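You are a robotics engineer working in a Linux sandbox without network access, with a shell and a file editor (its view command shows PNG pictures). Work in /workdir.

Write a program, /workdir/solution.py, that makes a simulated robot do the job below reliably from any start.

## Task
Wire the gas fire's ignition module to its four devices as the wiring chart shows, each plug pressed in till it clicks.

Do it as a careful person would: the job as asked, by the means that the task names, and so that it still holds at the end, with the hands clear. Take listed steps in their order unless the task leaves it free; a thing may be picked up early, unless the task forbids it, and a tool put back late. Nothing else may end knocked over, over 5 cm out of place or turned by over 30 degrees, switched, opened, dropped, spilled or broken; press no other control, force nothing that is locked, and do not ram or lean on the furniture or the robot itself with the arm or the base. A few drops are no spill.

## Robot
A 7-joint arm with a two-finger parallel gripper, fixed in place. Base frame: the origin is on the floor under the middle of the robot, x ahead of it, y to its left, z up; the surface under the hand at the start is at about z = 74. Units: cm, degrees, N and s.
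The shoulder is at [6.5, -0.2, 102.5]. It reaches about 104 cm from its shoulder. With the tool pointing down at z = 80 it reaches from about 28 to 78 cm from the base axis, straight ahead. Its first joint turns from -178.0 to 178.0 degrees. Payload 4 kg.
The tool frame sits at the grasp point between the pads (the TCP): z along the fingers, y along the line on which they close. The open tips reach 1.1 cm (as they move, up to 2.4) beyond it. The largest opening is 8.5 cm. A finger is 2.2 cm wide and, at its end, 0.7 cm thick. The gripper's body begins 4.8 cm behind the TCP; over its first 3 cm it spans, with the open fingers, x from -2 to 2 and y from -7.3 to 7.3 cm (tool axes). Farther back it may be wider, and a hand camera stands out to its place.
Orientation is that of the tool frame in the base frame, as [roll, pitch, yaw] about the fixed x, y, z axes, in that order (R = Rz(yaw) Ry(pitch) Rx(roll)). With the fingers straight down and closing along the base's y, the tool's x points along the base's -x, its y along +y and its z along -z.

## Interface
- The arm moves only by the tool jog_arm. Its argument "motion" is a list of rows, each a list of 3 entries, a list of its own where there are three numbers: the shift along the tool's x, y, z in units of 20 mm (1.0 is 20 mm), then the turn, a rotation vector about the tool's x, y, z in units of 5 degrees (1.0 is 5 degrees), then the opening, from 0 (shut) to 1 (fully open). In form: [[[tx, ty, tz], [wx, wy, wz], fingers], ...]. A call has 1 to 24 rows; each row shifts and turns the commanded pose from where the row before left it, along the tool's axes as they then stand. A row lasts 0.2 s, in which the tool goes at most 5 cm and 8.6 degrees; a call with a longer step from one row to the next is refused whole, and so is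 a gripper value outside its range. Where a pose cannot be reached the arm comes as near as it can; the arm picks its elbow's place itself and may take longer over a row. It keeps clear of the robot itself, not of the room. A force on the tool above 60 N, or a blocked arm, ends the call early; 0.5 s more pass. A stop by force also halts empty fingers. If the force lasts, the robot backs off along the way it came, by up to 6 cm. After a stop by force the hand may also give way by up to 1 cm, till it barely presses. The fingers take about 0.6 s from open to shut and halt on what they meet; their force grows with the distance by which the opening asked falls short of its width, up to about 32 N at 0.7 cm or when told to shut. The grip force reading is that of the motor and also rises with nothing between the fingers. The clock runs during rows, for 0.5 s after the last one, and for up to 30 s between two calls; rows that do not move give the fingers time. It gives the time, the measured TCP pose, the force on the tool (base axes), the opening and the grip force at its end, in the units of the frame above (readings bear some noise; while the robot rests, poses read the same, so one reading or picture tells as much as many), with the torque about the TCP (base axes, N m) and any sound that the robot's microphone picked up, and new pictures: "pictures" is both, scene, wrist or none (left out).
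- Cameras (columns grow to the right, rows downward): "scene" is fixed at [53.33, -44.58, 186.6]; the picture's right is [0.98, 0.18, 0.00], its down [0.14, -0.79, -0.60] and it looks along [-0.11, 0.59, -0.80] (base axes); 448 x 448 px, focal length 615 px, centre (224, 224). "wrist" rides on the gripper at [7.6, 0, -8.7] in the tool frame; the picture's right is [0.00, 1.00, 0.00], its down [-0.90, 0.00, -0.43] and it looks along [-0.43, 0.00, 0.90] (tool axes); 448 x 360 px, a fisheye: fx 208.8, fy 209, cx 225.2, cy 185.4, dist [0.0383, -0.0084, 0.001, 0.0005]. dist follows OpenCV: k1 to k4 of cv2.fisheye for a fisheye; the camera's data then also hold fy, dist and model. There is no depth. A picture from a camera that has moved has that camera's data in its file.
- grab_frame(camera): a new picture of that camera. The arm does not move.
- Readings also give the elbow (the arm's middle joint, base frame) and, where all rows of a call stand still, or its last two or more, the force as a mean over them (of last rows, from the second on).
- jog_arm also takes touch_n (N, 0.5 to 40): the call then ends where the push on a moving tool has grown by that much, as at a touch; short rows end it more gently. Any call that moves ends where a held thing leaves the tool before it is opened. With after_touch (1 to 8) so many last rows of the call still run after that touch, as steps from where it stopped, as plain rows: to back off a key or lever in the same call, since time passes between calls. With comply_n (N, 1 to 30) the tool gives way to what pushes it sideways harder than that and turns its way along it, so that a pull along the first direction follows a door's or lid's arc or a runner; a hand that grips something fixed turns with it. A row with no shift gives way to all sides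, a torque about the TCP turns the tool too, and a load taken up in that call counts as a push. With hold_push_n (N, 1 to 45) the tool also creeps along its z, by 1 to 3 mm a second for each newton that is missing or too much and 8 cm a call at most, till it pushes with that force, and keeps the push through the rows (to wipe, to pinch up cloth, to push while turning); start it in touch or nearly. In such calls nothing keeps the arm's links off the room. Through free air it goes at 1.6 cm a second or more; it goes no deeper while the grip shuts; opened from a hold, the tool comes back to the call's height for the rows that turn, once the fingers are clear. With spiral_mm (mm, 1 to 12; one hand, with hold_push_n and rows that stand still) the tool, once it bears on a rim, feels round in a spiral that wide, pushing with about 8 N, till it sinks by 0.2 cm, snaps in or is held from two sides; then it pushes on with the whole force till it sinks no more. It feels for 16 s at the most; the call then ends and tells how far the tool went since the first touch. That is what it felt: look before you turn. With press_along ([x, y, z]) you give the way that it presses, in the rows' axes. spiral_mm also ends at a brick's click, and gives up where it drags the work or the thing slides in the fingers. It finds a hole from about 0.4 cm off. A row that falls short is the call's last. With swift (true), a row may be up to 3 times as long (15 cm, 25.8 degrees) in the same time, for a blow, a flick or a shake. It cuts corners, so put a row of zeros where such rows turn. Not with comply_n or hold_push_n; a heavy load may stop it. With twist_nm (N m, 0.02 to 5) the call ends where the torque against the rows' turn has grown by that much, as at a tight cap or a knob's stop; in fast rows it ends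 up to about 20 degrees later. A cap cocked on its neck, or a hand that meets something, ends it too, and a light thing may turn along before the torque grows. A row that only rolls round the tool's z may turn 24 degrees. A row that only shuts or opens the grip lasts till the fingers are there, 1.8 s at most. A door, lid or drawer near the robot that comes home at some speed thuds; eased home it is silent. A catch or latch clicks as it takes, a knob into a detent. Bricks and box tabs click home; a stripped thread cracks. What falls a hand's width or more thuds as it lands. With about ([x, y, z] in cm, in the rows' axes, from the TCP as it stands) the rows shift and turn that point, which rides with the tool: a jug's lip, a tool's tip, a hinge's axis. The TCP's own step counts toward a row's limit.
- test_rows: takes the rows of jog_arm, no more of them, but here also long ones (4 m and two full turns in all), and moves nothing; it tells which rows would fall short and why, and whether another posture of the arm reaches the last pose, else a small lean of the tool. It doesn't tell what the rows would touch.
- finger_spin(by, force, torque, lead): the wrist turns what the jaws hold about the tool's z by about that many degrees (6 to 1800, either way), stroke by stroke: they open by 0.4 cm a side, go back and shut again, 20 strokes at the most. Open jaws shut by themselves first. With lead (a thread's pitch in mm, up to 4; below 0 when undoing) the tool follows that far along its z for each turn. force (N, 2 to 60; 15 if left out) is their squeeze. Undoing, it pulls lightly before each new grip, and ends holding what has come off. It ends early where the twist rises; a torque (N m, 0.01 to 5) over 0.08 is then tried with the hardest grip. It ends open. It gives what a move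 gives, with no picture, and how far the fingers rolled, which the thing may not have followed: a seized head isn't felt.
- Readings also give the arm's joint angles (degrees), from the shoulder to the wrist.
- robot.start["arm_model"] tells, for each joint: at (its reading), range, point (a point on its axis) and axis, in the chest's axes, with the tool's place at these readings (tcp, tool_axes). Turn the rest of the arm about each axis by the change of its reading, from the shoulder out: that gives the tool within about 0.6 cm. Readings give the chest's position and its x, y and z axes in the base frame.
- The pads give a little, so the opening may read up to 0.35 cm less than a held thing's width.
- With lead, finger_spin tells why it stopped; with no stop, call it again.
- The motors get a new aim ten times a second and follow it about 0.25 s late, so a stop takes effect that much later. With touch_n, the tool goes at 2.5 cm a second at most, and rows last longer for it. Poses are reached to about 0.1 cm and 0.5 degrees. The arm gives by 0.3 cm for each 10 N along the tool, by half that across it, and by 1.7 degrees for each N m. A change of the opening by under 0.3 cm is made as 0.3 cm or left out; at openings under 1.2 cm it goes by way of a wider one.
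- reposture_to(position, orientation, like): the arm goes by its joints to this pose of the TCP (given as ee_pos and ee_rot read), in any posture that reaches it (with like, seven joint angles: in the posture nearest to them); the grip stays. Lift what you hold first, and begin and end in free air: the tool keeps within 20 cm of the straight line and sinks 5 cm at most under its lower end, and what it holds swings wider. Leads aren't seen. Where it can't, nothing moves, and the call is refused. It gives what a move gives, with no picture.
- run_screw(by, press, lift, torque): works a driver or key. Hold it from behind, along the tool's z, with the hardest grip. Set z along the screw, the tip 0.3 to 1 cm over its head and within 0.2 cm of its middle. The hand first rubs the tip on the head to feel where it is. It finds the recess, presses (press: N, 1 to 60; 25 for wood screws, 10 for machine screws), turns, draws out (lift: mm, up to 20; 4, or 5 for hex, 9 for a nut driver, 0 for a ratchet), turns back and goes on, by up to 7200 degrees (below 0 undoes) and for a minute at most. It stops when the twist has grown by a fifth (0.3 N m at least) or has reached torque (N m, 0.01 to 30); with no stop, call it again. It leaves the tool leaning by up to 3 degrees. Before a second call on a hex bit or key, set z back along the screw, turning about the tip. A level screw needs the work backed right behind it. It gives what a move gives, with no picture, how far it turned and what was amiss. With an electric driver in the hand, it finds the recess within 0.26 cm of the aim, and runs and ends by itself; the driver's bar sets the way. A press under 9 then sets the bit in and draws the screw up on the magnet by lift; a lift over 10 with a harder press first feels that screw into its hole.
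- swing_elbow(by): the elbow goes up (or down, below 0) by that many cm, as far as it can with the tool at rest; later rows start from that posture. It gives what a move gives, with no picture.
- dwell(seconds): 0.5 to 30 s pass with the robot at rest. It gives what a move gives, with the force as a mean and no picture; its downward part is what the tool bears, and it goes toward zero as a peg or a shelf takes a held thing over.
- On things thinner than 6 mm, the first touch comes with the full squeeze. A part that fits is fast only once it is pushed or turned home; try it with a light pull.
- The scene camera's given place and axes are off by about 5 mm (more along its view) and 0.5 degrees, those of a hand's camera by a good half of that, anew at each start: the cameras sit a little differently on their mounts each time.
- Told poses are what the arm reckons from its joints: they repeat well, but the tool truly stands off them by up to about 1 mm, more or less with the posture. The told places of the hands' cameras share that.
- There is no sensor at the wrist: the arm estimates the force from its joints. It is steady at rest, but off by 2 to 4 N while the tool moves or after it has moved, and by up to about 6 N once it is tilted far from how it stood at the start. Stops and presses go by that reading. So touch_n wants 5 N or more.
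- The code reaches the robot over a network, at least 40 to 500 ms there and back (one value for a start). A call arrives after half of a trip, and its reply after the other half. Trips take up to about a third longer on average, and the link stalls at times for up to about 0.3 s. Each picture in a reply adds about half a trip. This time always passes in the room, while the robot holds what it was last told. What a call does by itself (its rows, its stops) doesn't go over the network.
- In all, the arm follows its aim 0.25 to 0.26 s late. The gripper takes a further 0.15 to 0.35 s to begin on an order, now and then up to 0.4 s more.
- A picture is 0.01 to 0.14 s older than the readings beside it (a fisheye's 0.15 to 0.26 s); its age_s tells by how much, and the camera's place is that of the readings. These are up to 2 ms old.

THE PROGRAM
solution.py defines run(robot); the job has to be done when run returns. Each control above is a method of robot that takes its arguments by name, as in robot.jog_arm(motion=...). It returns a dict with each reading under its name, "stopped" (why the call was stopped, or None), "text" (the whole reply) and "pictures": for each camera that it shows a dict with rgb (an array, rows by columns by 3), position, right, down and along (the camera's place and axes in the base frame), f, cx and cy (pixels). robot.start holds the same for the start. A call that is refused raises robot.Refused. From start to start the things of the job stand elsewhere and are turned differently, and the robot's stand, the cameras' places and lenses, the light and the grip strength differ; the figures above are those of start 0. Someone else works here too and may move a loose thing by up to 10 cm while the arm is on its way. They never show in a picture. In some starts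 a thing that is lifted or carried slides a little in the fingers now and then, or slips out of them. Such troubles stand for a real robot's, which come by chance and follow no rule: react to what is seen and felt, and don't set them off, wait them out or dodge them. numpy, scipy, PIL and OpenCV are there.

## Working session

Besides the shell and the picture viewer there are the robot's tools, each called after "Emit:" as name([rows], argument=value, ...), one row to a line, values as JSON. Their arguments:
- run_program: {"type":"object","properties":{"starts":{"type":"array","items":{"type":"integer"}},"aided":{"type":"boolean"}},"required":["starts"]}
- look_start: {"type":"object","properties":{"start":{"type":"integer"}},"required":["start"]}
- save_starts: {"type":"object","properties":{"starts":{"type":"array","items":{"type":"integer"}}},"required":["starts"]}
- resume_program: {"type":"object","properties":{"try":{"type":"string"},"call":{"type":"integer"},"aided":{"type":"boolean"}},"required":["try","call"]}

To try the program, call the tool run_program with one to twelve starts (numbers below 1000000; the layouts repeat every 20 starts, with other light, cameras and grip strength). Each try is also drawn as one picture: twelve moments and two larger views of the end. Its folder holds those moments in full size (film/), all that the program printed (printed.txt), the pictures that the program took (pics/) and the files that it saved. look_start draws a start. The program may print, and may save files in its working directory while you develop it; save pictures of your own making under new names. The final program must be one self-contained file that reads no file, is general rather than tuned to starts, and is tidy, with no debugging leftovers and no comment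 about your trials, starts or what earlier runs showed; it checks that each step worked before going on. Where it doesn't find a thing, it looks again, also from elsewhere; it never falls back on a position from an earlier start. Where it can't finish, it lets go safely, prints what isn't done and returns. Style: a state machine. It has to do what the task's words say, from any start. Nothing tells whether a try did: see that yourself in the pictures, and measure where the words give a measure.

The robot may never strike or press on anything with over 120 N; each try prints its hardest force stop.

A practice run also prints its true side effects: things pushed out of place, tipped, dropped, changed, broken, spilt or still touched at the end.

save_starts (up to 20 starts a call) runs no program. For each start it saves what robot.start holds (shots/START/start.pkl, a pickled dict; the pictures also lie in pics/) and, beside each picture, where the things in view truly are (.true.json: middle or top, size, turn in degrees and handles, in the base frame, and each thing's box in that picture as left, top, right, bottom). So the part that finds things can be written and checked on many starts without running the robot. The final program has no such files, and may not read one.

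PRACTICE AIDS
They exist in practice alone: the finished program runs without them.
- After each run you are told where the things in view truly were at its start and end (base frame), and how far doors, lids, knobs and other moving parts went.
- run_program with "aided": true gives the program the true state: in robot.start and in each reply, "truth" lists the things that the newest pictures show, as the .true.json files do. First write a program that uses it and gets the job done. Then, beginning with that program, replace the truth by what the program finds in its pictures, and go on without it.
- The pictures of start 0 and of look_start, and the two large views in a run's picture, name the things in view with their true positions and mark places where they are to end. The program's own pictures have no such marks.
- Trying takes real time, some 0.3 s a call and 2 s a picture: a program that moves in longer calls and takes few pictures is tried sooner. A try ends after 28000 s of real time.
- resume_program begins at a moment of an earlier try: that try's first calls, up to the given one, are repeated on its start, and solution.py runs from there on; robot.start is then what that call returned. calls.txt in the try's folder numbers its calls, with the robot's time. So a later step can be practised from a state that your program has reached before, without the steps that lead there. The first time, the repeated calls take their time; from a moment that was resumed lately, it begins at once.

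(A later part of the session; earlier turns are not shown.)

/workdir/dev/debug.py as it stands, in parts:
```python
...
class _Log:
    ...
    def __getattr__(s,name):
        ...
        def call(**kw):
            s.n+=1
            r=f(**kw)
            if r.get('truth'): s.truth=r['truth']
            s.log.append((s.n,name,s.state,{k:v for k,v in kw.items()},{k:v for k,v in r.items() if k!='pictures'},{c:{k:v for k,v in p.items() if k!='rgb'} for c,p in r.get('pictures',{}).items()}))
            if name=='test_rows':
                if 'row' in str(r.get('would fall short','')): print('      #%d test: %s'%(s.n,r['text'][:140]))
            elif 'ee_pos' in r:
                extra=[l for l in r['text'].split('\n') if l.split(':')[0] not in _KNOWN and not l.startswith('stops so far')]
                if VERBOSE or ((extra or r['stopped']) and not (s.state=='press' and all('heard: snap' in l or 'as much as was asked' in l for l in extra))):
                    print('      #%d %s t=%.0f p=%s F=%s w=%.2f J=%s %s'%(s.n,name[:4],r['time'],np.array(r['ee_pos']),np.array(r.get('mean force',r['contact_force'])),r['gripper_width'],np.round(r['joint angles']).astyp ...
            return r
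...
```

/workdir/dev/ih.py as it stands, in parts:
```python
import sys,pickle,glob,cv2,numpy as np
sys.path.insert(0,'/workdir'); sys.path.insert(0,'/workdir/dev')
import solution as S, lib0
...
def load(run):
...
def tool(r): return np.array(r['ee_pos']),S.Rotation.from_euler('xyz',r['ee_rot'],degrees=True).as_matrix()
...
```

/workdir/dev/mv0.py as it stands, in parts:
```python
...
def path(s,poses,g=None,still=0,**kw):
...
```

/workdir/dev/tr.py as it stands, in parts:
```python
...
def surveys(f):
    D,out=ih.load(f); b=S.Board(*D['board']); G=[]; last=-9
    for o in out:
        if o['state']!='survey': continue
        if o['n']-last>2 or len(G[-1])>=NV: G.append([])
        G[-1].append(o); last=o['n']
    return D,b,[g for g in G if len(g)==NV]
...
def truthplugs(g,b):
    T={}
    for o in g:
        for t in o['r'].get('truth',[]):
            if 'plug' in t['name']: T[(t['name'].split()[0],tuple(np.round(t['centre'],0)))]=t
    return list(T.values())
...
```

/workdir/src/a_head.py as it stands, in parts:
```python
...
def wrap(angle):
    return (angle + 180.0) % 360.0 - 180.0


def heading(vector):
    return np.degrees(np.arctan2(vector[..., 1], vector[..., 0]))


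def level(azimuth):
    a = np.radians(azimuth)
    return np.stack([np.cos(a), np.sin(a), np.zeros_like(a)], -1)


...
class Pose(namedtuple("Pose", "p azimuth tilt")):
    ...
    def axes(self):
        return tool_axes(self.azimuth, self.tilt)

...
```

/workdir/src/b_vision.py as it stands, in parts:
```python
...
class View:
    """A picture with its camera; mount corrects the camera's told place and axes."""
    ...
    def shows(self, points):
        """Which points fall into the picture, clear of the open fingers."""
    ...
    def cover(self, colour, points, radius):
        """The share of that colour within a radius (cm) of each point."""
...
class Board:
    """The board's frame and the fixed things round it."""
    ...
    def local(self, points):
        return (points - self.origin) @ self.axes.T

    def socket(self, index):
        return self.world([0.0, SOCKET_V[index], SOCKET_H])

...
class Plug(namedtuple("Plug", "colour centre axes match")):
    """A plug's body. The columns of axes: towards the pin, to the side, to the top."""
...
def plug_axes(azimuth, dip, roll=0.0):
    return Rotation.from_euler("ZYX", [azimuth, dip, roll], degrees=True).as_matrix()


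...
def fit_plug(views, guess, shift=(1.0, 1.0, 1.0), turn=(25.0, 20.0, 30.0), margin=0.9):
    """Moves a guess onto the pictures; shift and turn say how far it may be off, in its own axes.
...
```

View /workdir/v/a.png

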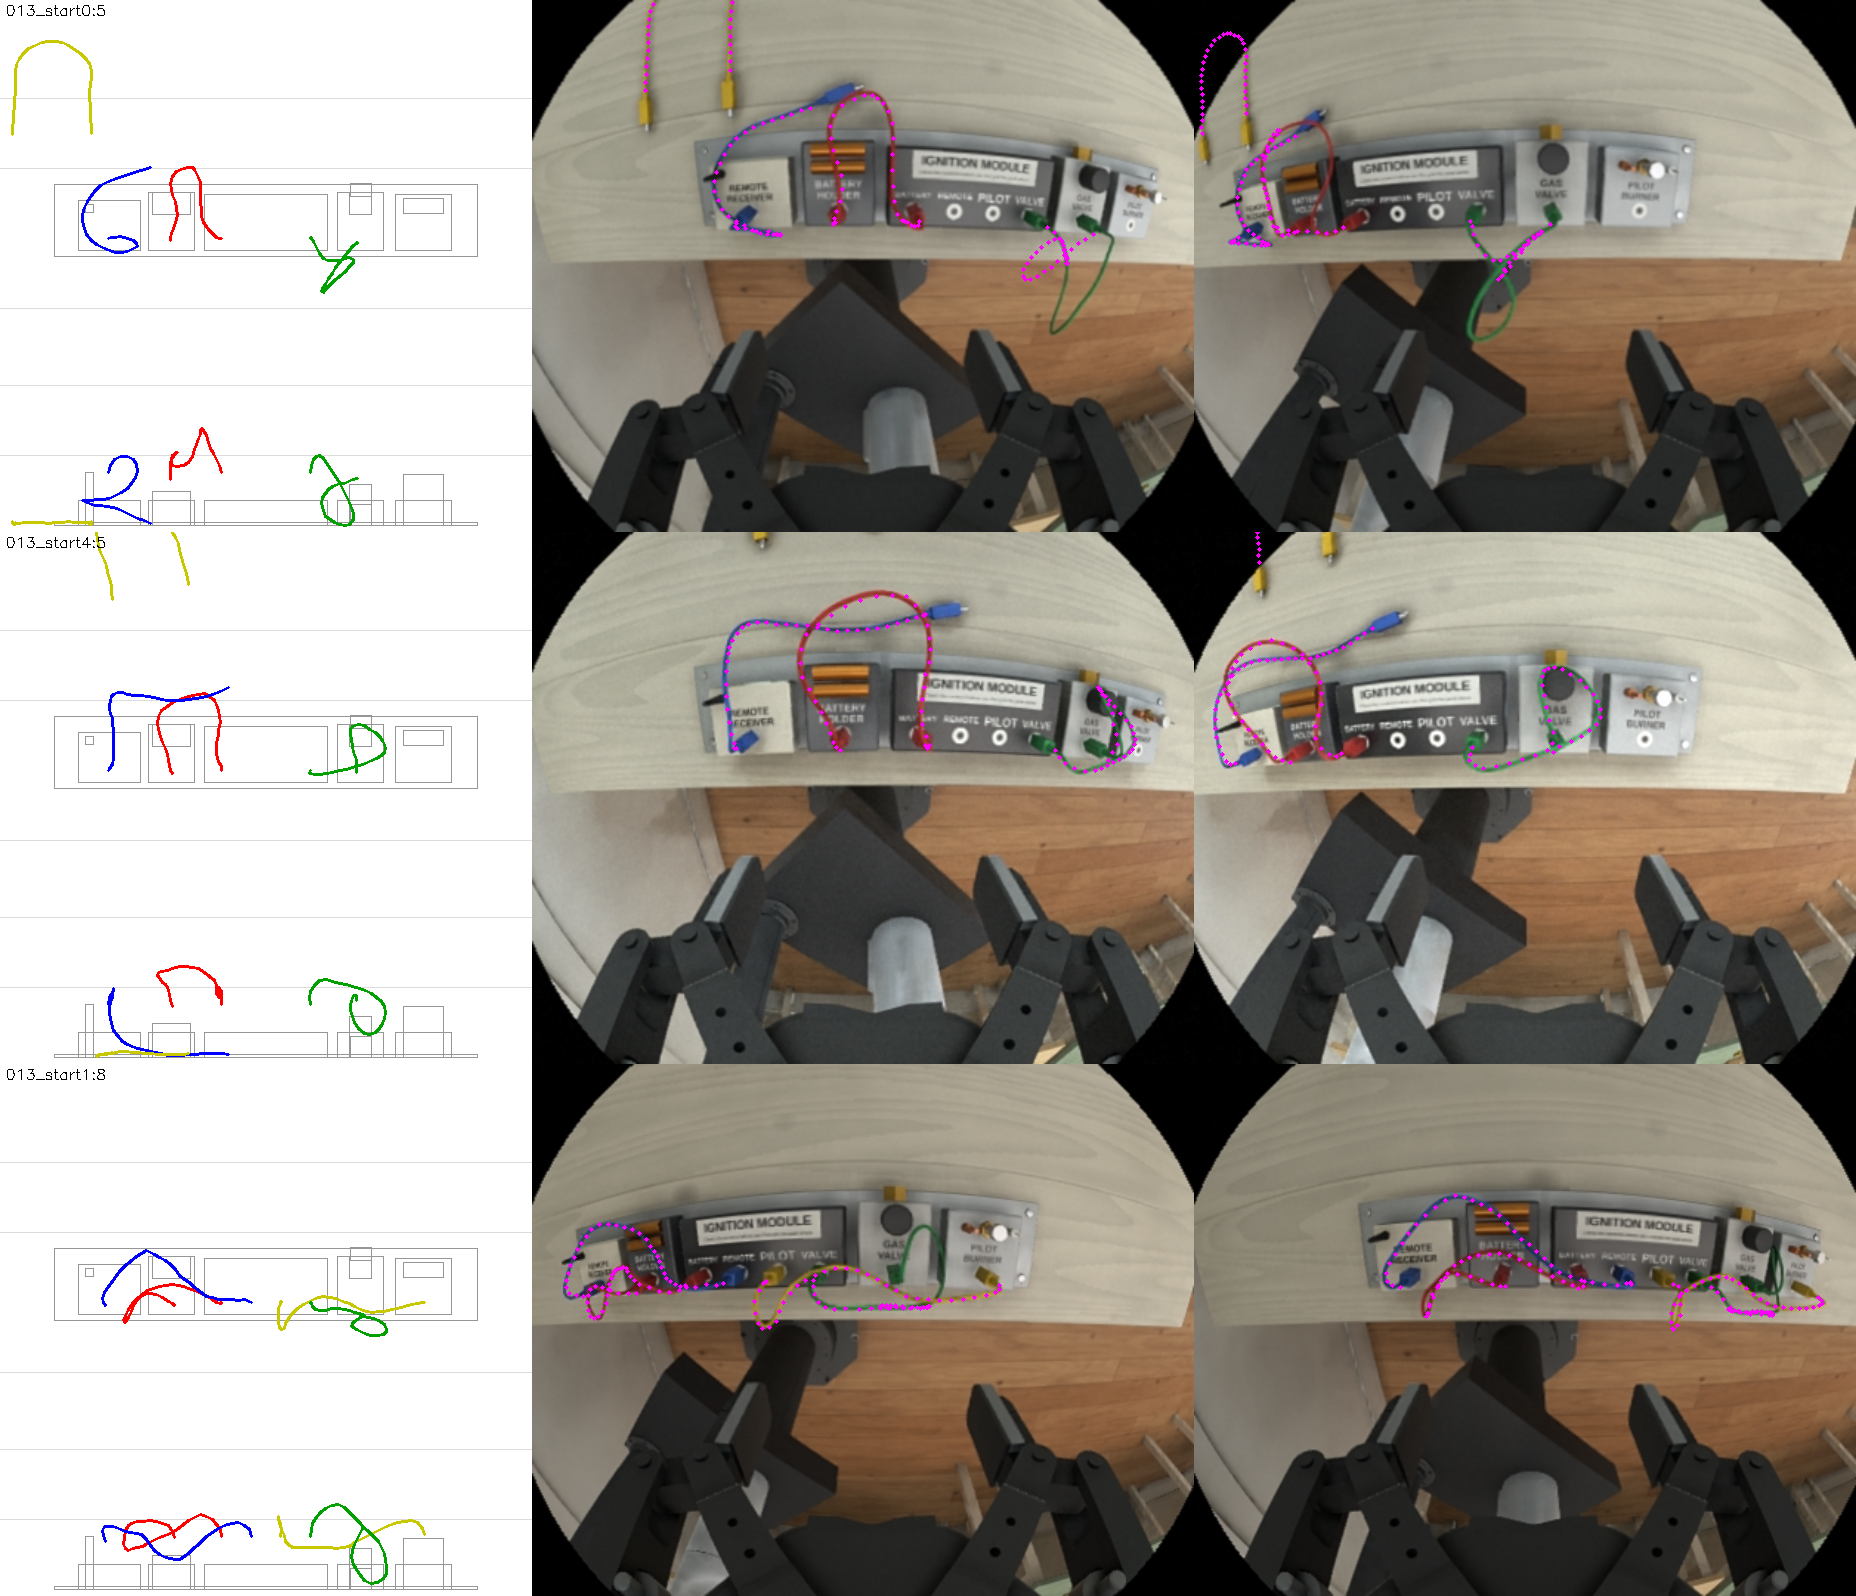

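```bash
cd /workdir && python3 dev/tr.py 013_start3:3 013_start3:4 013_start3:8
```

```text
013_start3:3 red 33 score 1.40 miss 0.9 t 0.39 max h 9.5 u 0.0..13.5
013_start3:3 blue 33 score 0.88 miss 0.1 t 0.42 max h 0.6 u 15.9..30.0
013_start3:3 yellow 33 score 0.73 miss 0.4 t 0.41 max h 0.4 u 15.1..29.6
013_start3:3 green 33 score 0.74 miss 0.8 t 0.40 max h 19.3 u -2.1..4.3
013_start3:4 red 33 score 1.31 miss 1.3 t 0.39 max h 9.4 u 0.0..20.8
013_start3:4 blue 33 score 0.79 miss 0.3 t 0.39 max h 0.7 u 16.1..30.0
013_start3:4 yellow 33 score 0.74 miss 0.4 t 0.40 max h 0.7 u 15.1..29.5
013_start3:4 green 33 score 0.75 miss 0.9 t 0.40 max h 19.5 u -1.9..4.4
013_start3:8 red 33 score 1.29 miss 0.3 t 0.40 max h 9.5 u 0.0..20.5
013_start3:8 blue 33 score 0.81 miss 1.4 t 0.40 max h 11.0 u -1.1..2.1
013_start3:8 yellow 33 score 0.74 miss 0.4 t 0.40 max h 0.6 u 15.1..29.5
013_start3:8 green 33 score 0.74 miss 0.6 t 0.40 max h 19.3 u -2.0..4.3
```

View /workdir/v/a.png

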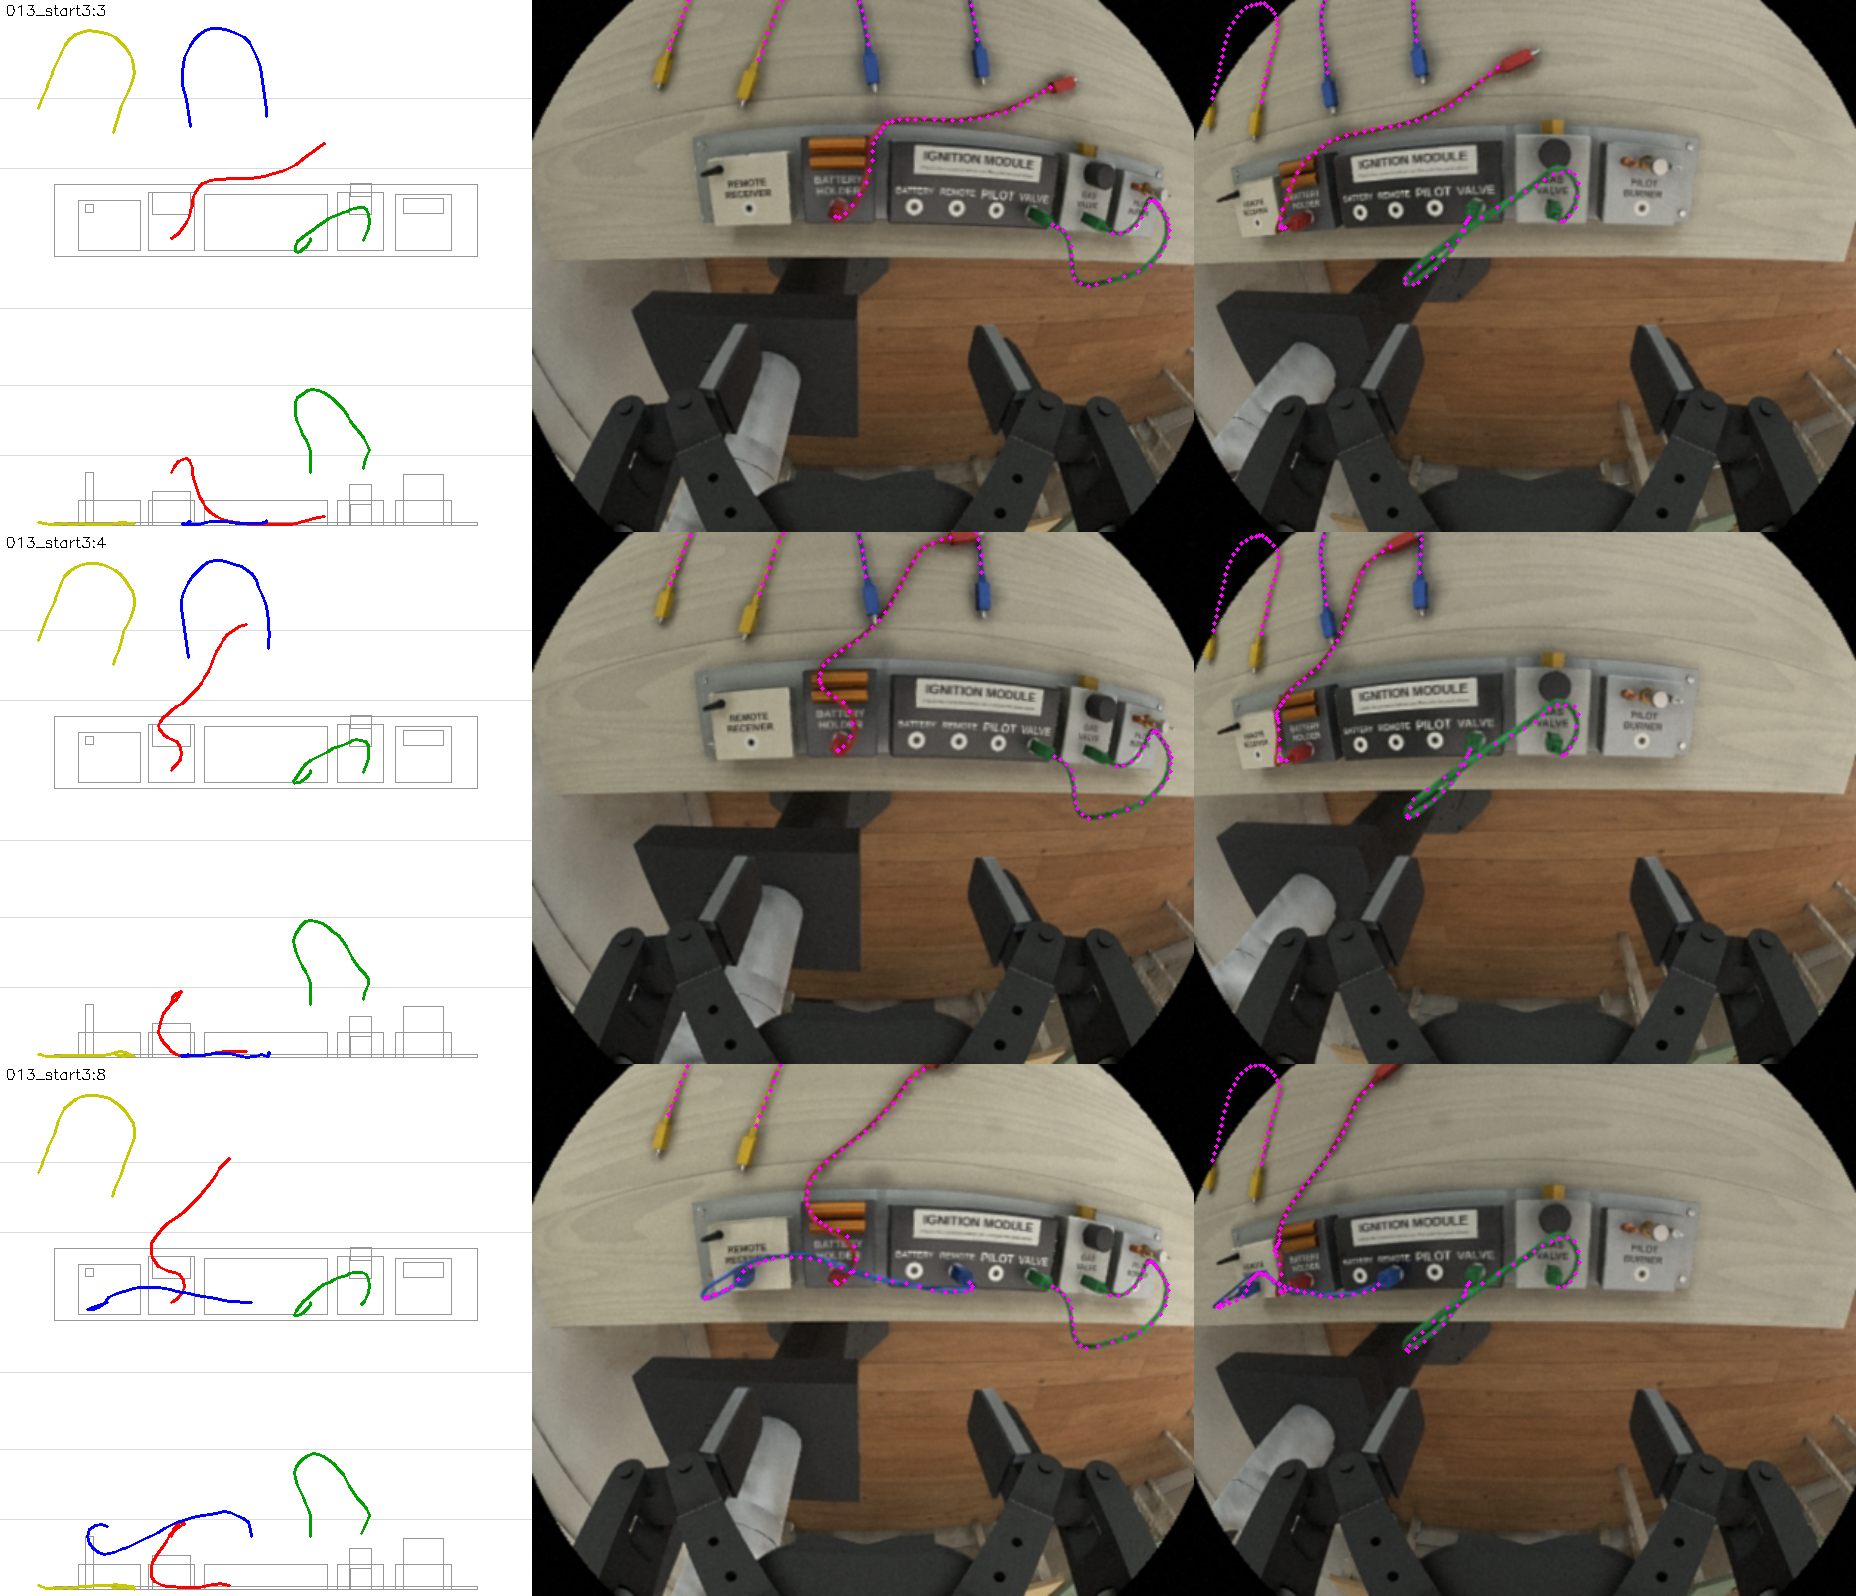

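```bash
cd /workdir && cat > dev/gv.py <<'E'
# usage: gv.py RUNFOLDER n n n -> zoomed wrist pictures at these calls
import sys; sys.path.insert(0,'/workdir/dev')
import ih,cv2,numpy as np
ims=[]; cache={}
for a in sys.argv[1:]:
    if ':' in a or 'start' in a: f=a; D,out=ih.load(f); b=ih.S.Board(*D['board']); continue
    o=[o for o in out if o['n']<=int(a)][-1]
    im=cv2.resize((255*(o['pic']['rgb'][110:290,165:285,::-1]/255.)**.75).astype(np.uint8),None,fx=2.6,fy=2.6,interpolation=cv2.INTER_CUBIC)
    cv2.putText(im,f"{f[-6:]} #{o['n']} {o['state']}",(5,20),0,.5,(0,0,255),1); ims.append(im)
    P,A=ih.tool(o['r']); ts=[t for t in o['r'].get('truth',[]) if 'plug' in t['name']]
    if ts:
        t=min(ts,key=lambda t:np.linalg.norm(t['centre']-P-2*A[:,2])); print(o['n'],o['state'],'tcp',b.local(P),'plug',b.local(np.array(t['centre'])),t['tilt'],'w',o['r']['gripper_width'])
while len(ims)>6 and len(ims)%6: ims.append(ims[0]*0)
cv2.imwrite('/workdir/v/a.png',np.vstack([np.hstack(ims[k:k+6]) for k in range(0,len(ims),6)]))
E
python3 dev/gv.py 013_start3 113 122 133 141 152 159; cat > /tmp/t.py <<'E'
import sys; sys.path.insert(0,'/workdir/dev')
import ih,numpy as np; S=ih.S
D,out=ih.load(sys.argv[1]); b=S.Board(*D['board'])
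for n,name,st,kw,r,p in D['log']:
    if int(sys.argv[2])<=n<=int(sys.argv[3]) and 'ee_pos' in r:
        P,A=ih.tool(r); az=S.heading(A[:,1])+90; print(n,st,b.local(P),'az %.0f tilt %.0f'%(S.wrap(az-b.azimuth),np.degrees(np.arctan2(A[:,2]@S.level(az),-A[2,2]))),'F',b.axes@r['contact_force'],'w',r['gripper_width'],r['grip_force'],len(kw.get('motion',[])),(r['stopped'] or '')[:50])
E
cp /tmp/t.py dev/calls.py; python3 dev/calls.py 013_start3 112 141
```

```text
112 approach tcp [ 14.48 -10.49   7.07] plug [ 14.23 -10.11   0.6 ] 90 w 5.04
122 lean_back tcp [19.92  6.02  2.44] plug [20.82  1.89  0.7 ] 90 w 0.24
132 approach tcp [21.43  1.23  7.29] plug [21.22  1.59  0.8 ] 87 w 5.0
141 lean_back tcp [19.97  6.04  2.5 ] plug [20.81  2.39  0.8 ] 90 w 0.6
150 approach tcp [21.32  1.57  7.26] plug [21.22  1.89  0.7 ] 88 w 5.04
159 lean_back tcp [20.01  6.1   2.64] plug [20.81  2.59  0.8 ] 90 w 0.64
112 approach [ 14.48 -10.49   7.07] az -63 tilt 0 F [-0.4  0.1 -0.6] w 5.04 0.1 18 
114 take [ 14.48 -10.44   4.6 ] az -63 tilt -0 F [-0.8  1.1  0.4] w 3.04 0.1 3 
115 take [ 14.34 -10.33   2.65] az -63 tilt 0 F [ 0.2 -0.6 -0.6] w 3.04 0.1 4 
116 take [ 14.43 -10.42   2.65] az -63 tilt 0 F [-0.2 -0.  -0.9] w 1.28 31.0 3 
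117 set_down [20.53  3.63  4.1 ] az -75 tilt 0 F [0.1 0.6 0.1] w 1.28 30.5 11 
118 set_down [20.63  3.65  2.69] az -75 tilt 0 F [ 0.6 -0.2  0.3] w 1.28 30.7 3 
119 lean_back [20.6   3.62  2.7 ] az -75 tilt 0 F [0.4 0.  0.4] w 1.52 1.0 3 
120 lean_back [20.08  6.05  2.52] az -75 tilt 57 F [ 0.6  1.5 -2.1] w 1.48 0.1 10 
121 lean_back [19.94  6.03  2.42] az -75 tilt 57 F [ 0.6  2.8 -2.2] w 1.48 0.0 1 
122 lean_back [19.92  6.02  2.44] az -75 tilt 57 F [ 0.1  2.4 -0.9] w 0.24 26.1 3 
123 recover [19.93  6.02  2.44] az -75 tilt 57 F [ 0.5  2.9 -1.8] w 3.0 0.0 3 
124 recover [19.82  6.    5.42] az -75 tilt 57 F [ 0.6  0.9 -2.6] w 3.0 0.0 1 
125 survey [19.85  6.08 23.97] az -75 tilt 0 F [-0.9 -0.8 -0.7] w 8.52 0.1 12 
126 survey [-0.96 11.09 23.91] az -0 tilt 0 F [ 0.1 -0.9  0.6] w 8.52 0.0 13 
127 survey [ -0.95 -11.01  24.07] az -0 tilt 0 F [-0.7 -1.6  0.6] w 8.52 0.0 7 
128 survey [ 14.04 -20.9   24.02] az 0 tilt 0 F [-0.7 -0.5 -2.2] w 8.52 0.0 6 
129 survey [11.92 -0.02 24.  ] az 0 tilt -0 F [ 1.5 -1.4 -0.4] w 8.52 0.1 7 
130 survey [14.09 20.97 24.02] az -0 tilt 0 F [-1.1 -0.3 -1. ] w 8.52 0.2 7 
131 survey [14.12 21.01 24.08] az -0 tilt -0 F [ 0.4  0.2 -0.4] w 8.52 0.1 0 
132 approach [21.43  1.23  7.29] az -69 tilt 0 F [-0.5 -0.7 -0.3] w 5.0 0.0 18 
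134 take [21.36  1.27  4.64] az -69 tilt -0 F [ 0.2 -1.1  0. ] w 3.0 0.1 3 
135 take [21.33  1.3   2.68] az -69 tilt 0 F [-0.3 -1.8  3.4] w 3.04 0.0 5 
136 take [21.29  1.23  2.75] az -69 tilt 0 F [-1.7 -2.2  3.8] w 1.32 30.9 3 
137 set_down [20.63  3.64  4.05] az -75 tilt 0 F [ 0.1 -1.4  0. ] w 1.32 31.1 5 
138 set_down [20.57  3.56  2.79] az -75 tilt 0 F [ 0.8 -0.9  0.6] w 1.32 30.5 3 
139 lean_back [20.57  3.57  2.79] az -75 tilt 0 F [ 0.4 -0.8  0.6] w 1.52 0.1 3 
140 lean_back [19.96  6.03  2.51] az -75 tilt 57 F [-0.4  1.5 -2.9] w 1.48 0.0 10 
141 lean_back [19.97  6.04  2.5 ] az -75 tilt 57 F [ 0.5  0.9 -1. ] w 0.6 29.7 3 
```

View /workdir/v/a.png

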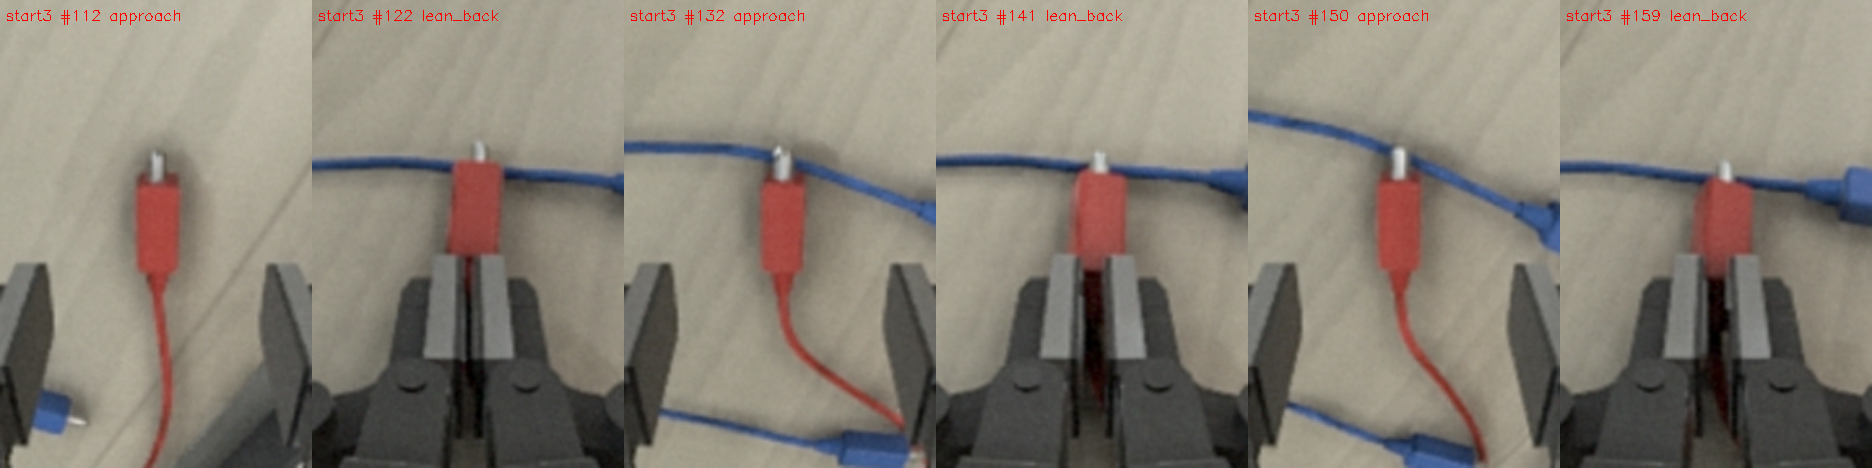

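```bash
cd /workdir && cat > /tmp/t.py <<'E'
import sys,time; sys.path.insert(0,'/workdir/dev')
import ih,tr,numpy as np; S=ih.S
wanted={s:c for c,row in zip(S.COLOURS,S.CHART_ROWS) for s in row}
for f in ('013_start0','013_start1','013_start3','013_start4'):
    D,b,G=tr.surveys(f)
    for g in G[-4::3]:
        views=[S.View(o['pic'],D['mount']) for o in g]; T=tr.truthplugs(g,b); line=[]; t0=time.time()
        for s,c in sorted(wanted.items()):
            ts=[t for t in T if np.linalg.norm(t['centre']-b.socket(s)-1.5*S.UP)<.6]
            pts=b.socket(s)+np.outer([.7,1.5,2.3],S.UP); vs=[v for v in views if v.shows(pts).all()]
            cov=sorted(v.cover(c,pts,.35).mean() for v in vs)
            if not ts: line.append('%d:empty c%.2f'%(s,cov[-2])); continue
            fits=[S.fit_plug(vs,S.Plug(c,b.socket(s)+1.6*S.UP,S.plug_axes(az,90.),0),shift=(.6,.15,.15),turn=(30,4,4)) for az in (0,45)]
            p=min(fits,key=lambda x:x[1])[0]
            line.append('%d:%+.2f(%.1f) m%.1f c%.2f'%(s,p.centre[2]-79,ts[0]['centre'][2]-79,p.match,cov[-2]))
        print(f,' | '.join(line),'%.1fs'%(time.time()-t0))
E
python3 /tmp/t.py
```

```text
013_start0 0:+0.03(0.0) m0.8 c1.00 | 1:empty c0.00 | 2:+0.05(0.0) m0.7 c1.00 | 3:+0.37(0.1) m0.9 c1.00 | 4:empty c0.00 | 5:+0.15(0.0) m0.8 c1.00 | 6:+0.04(0.0) m0.8 c1.00 | 7:empty c0.00 0.5s
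013_start0 0:-0.12(0.0) m0.8 c1.00 | 1:empty c0.00 | 2:+0.09(0.0) m0.7 c1.00 | 3:+0.46(0.1) m0.9 c1.00 | 4:+0.38(0.0) m0.9 c1.00 | 5:+0.19(0.0) m0.9 c1.00 | 6:+0.02(0.0) m0.6 c0.81 | 7:+0.30(0.0) m0.7 c1.00 0.7s
013_start1 0:-0.08(0.0) m0.3 c1.00 | 1:+0.04(0.0) m0.8 c1.00 | 2:+0.37(0.1) m0.8 c1.00 | 3:empty c0.00 | 4:empty c0.00 | 5:+0.13(0.0) m0.9 c1.00 | 6:+0.18(0.0) m0.8 c1.00 | 7:empty c0.00 0.5s
013_start1 0:-0.04(0.0) m0.3 c1.00 | 1:+0.02(0.0) m0.8 c1.00 | 2:+0.11(0.1) m0.5 c1.00 | 3:+0.38(0.1) m0.8 c1.00 | 4:+0.24(0.0) m0.8 c1.00 | 5:+0.15(0.0) m0.7 c0.45 | 6:+0.25(0.0) m0.8 c0.99 | 7:+0.14(0.0) m0.7 c1.00 0.7s
013_start3 0:+0.08(0.1) m0.8 c1.00 | 1:+0.17(0.0) m0.8 c1.00 | 2:empty c0.00 | 3:empty c0.00 | 4:empty c0.00 | 5:+0.24(0.0) m0.6 c1.00 | 6:+0.25(0.0) m0.8 c1.00 | 7:empty c0.00 0.4s
013_start3 0:+0.30(0.1) m0.6 c1.00 | 1:+0.17(0.0) m0.6 c0.82 | 2:empty c0.00 | 3:+0.39(0.0) m0.7 c1.00 | 4:+0.50(0.0) m0.8 c1.00 | 5:+0.27(0.0) m0.9 c1.00 | 6:+0.25(0.0) m0.8 c1.00 | 7:+0.05(0.1) m0.8 c1.00 0.7s
013_start4 0:+0.29(0.0) m0.9 c1.00 | 1:+0.31(0.2) m0.9 c1.00 | 2:+0.46(0.2) m0.5 c1.00 | 3:empty c0.00 | 4:empty c0.00 | 5:+0.25(0.1) m0.8 c1.00 | 6:+0.38(0.0) m0.6 c1.00 | 7:empty c0.00 0.5s
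013_start4 0:+0.03(0.0) m0.9 c1.00 | 1:+0.41(0.2) m0.7 c1.00 | 2:+0.54(0.2) m0.7 c1.00 | 3:+0.31(0.1) m0.6 c1.00 | 4:+0.41(0.1) m0.8 c1.00 | 5:+0.27(0.1) m0.9 c1.00 | 6:+0.37(0.0) m0.6 c1.00 | 7:+0.11(0.0) m0.8 c1.00 0.7s
```

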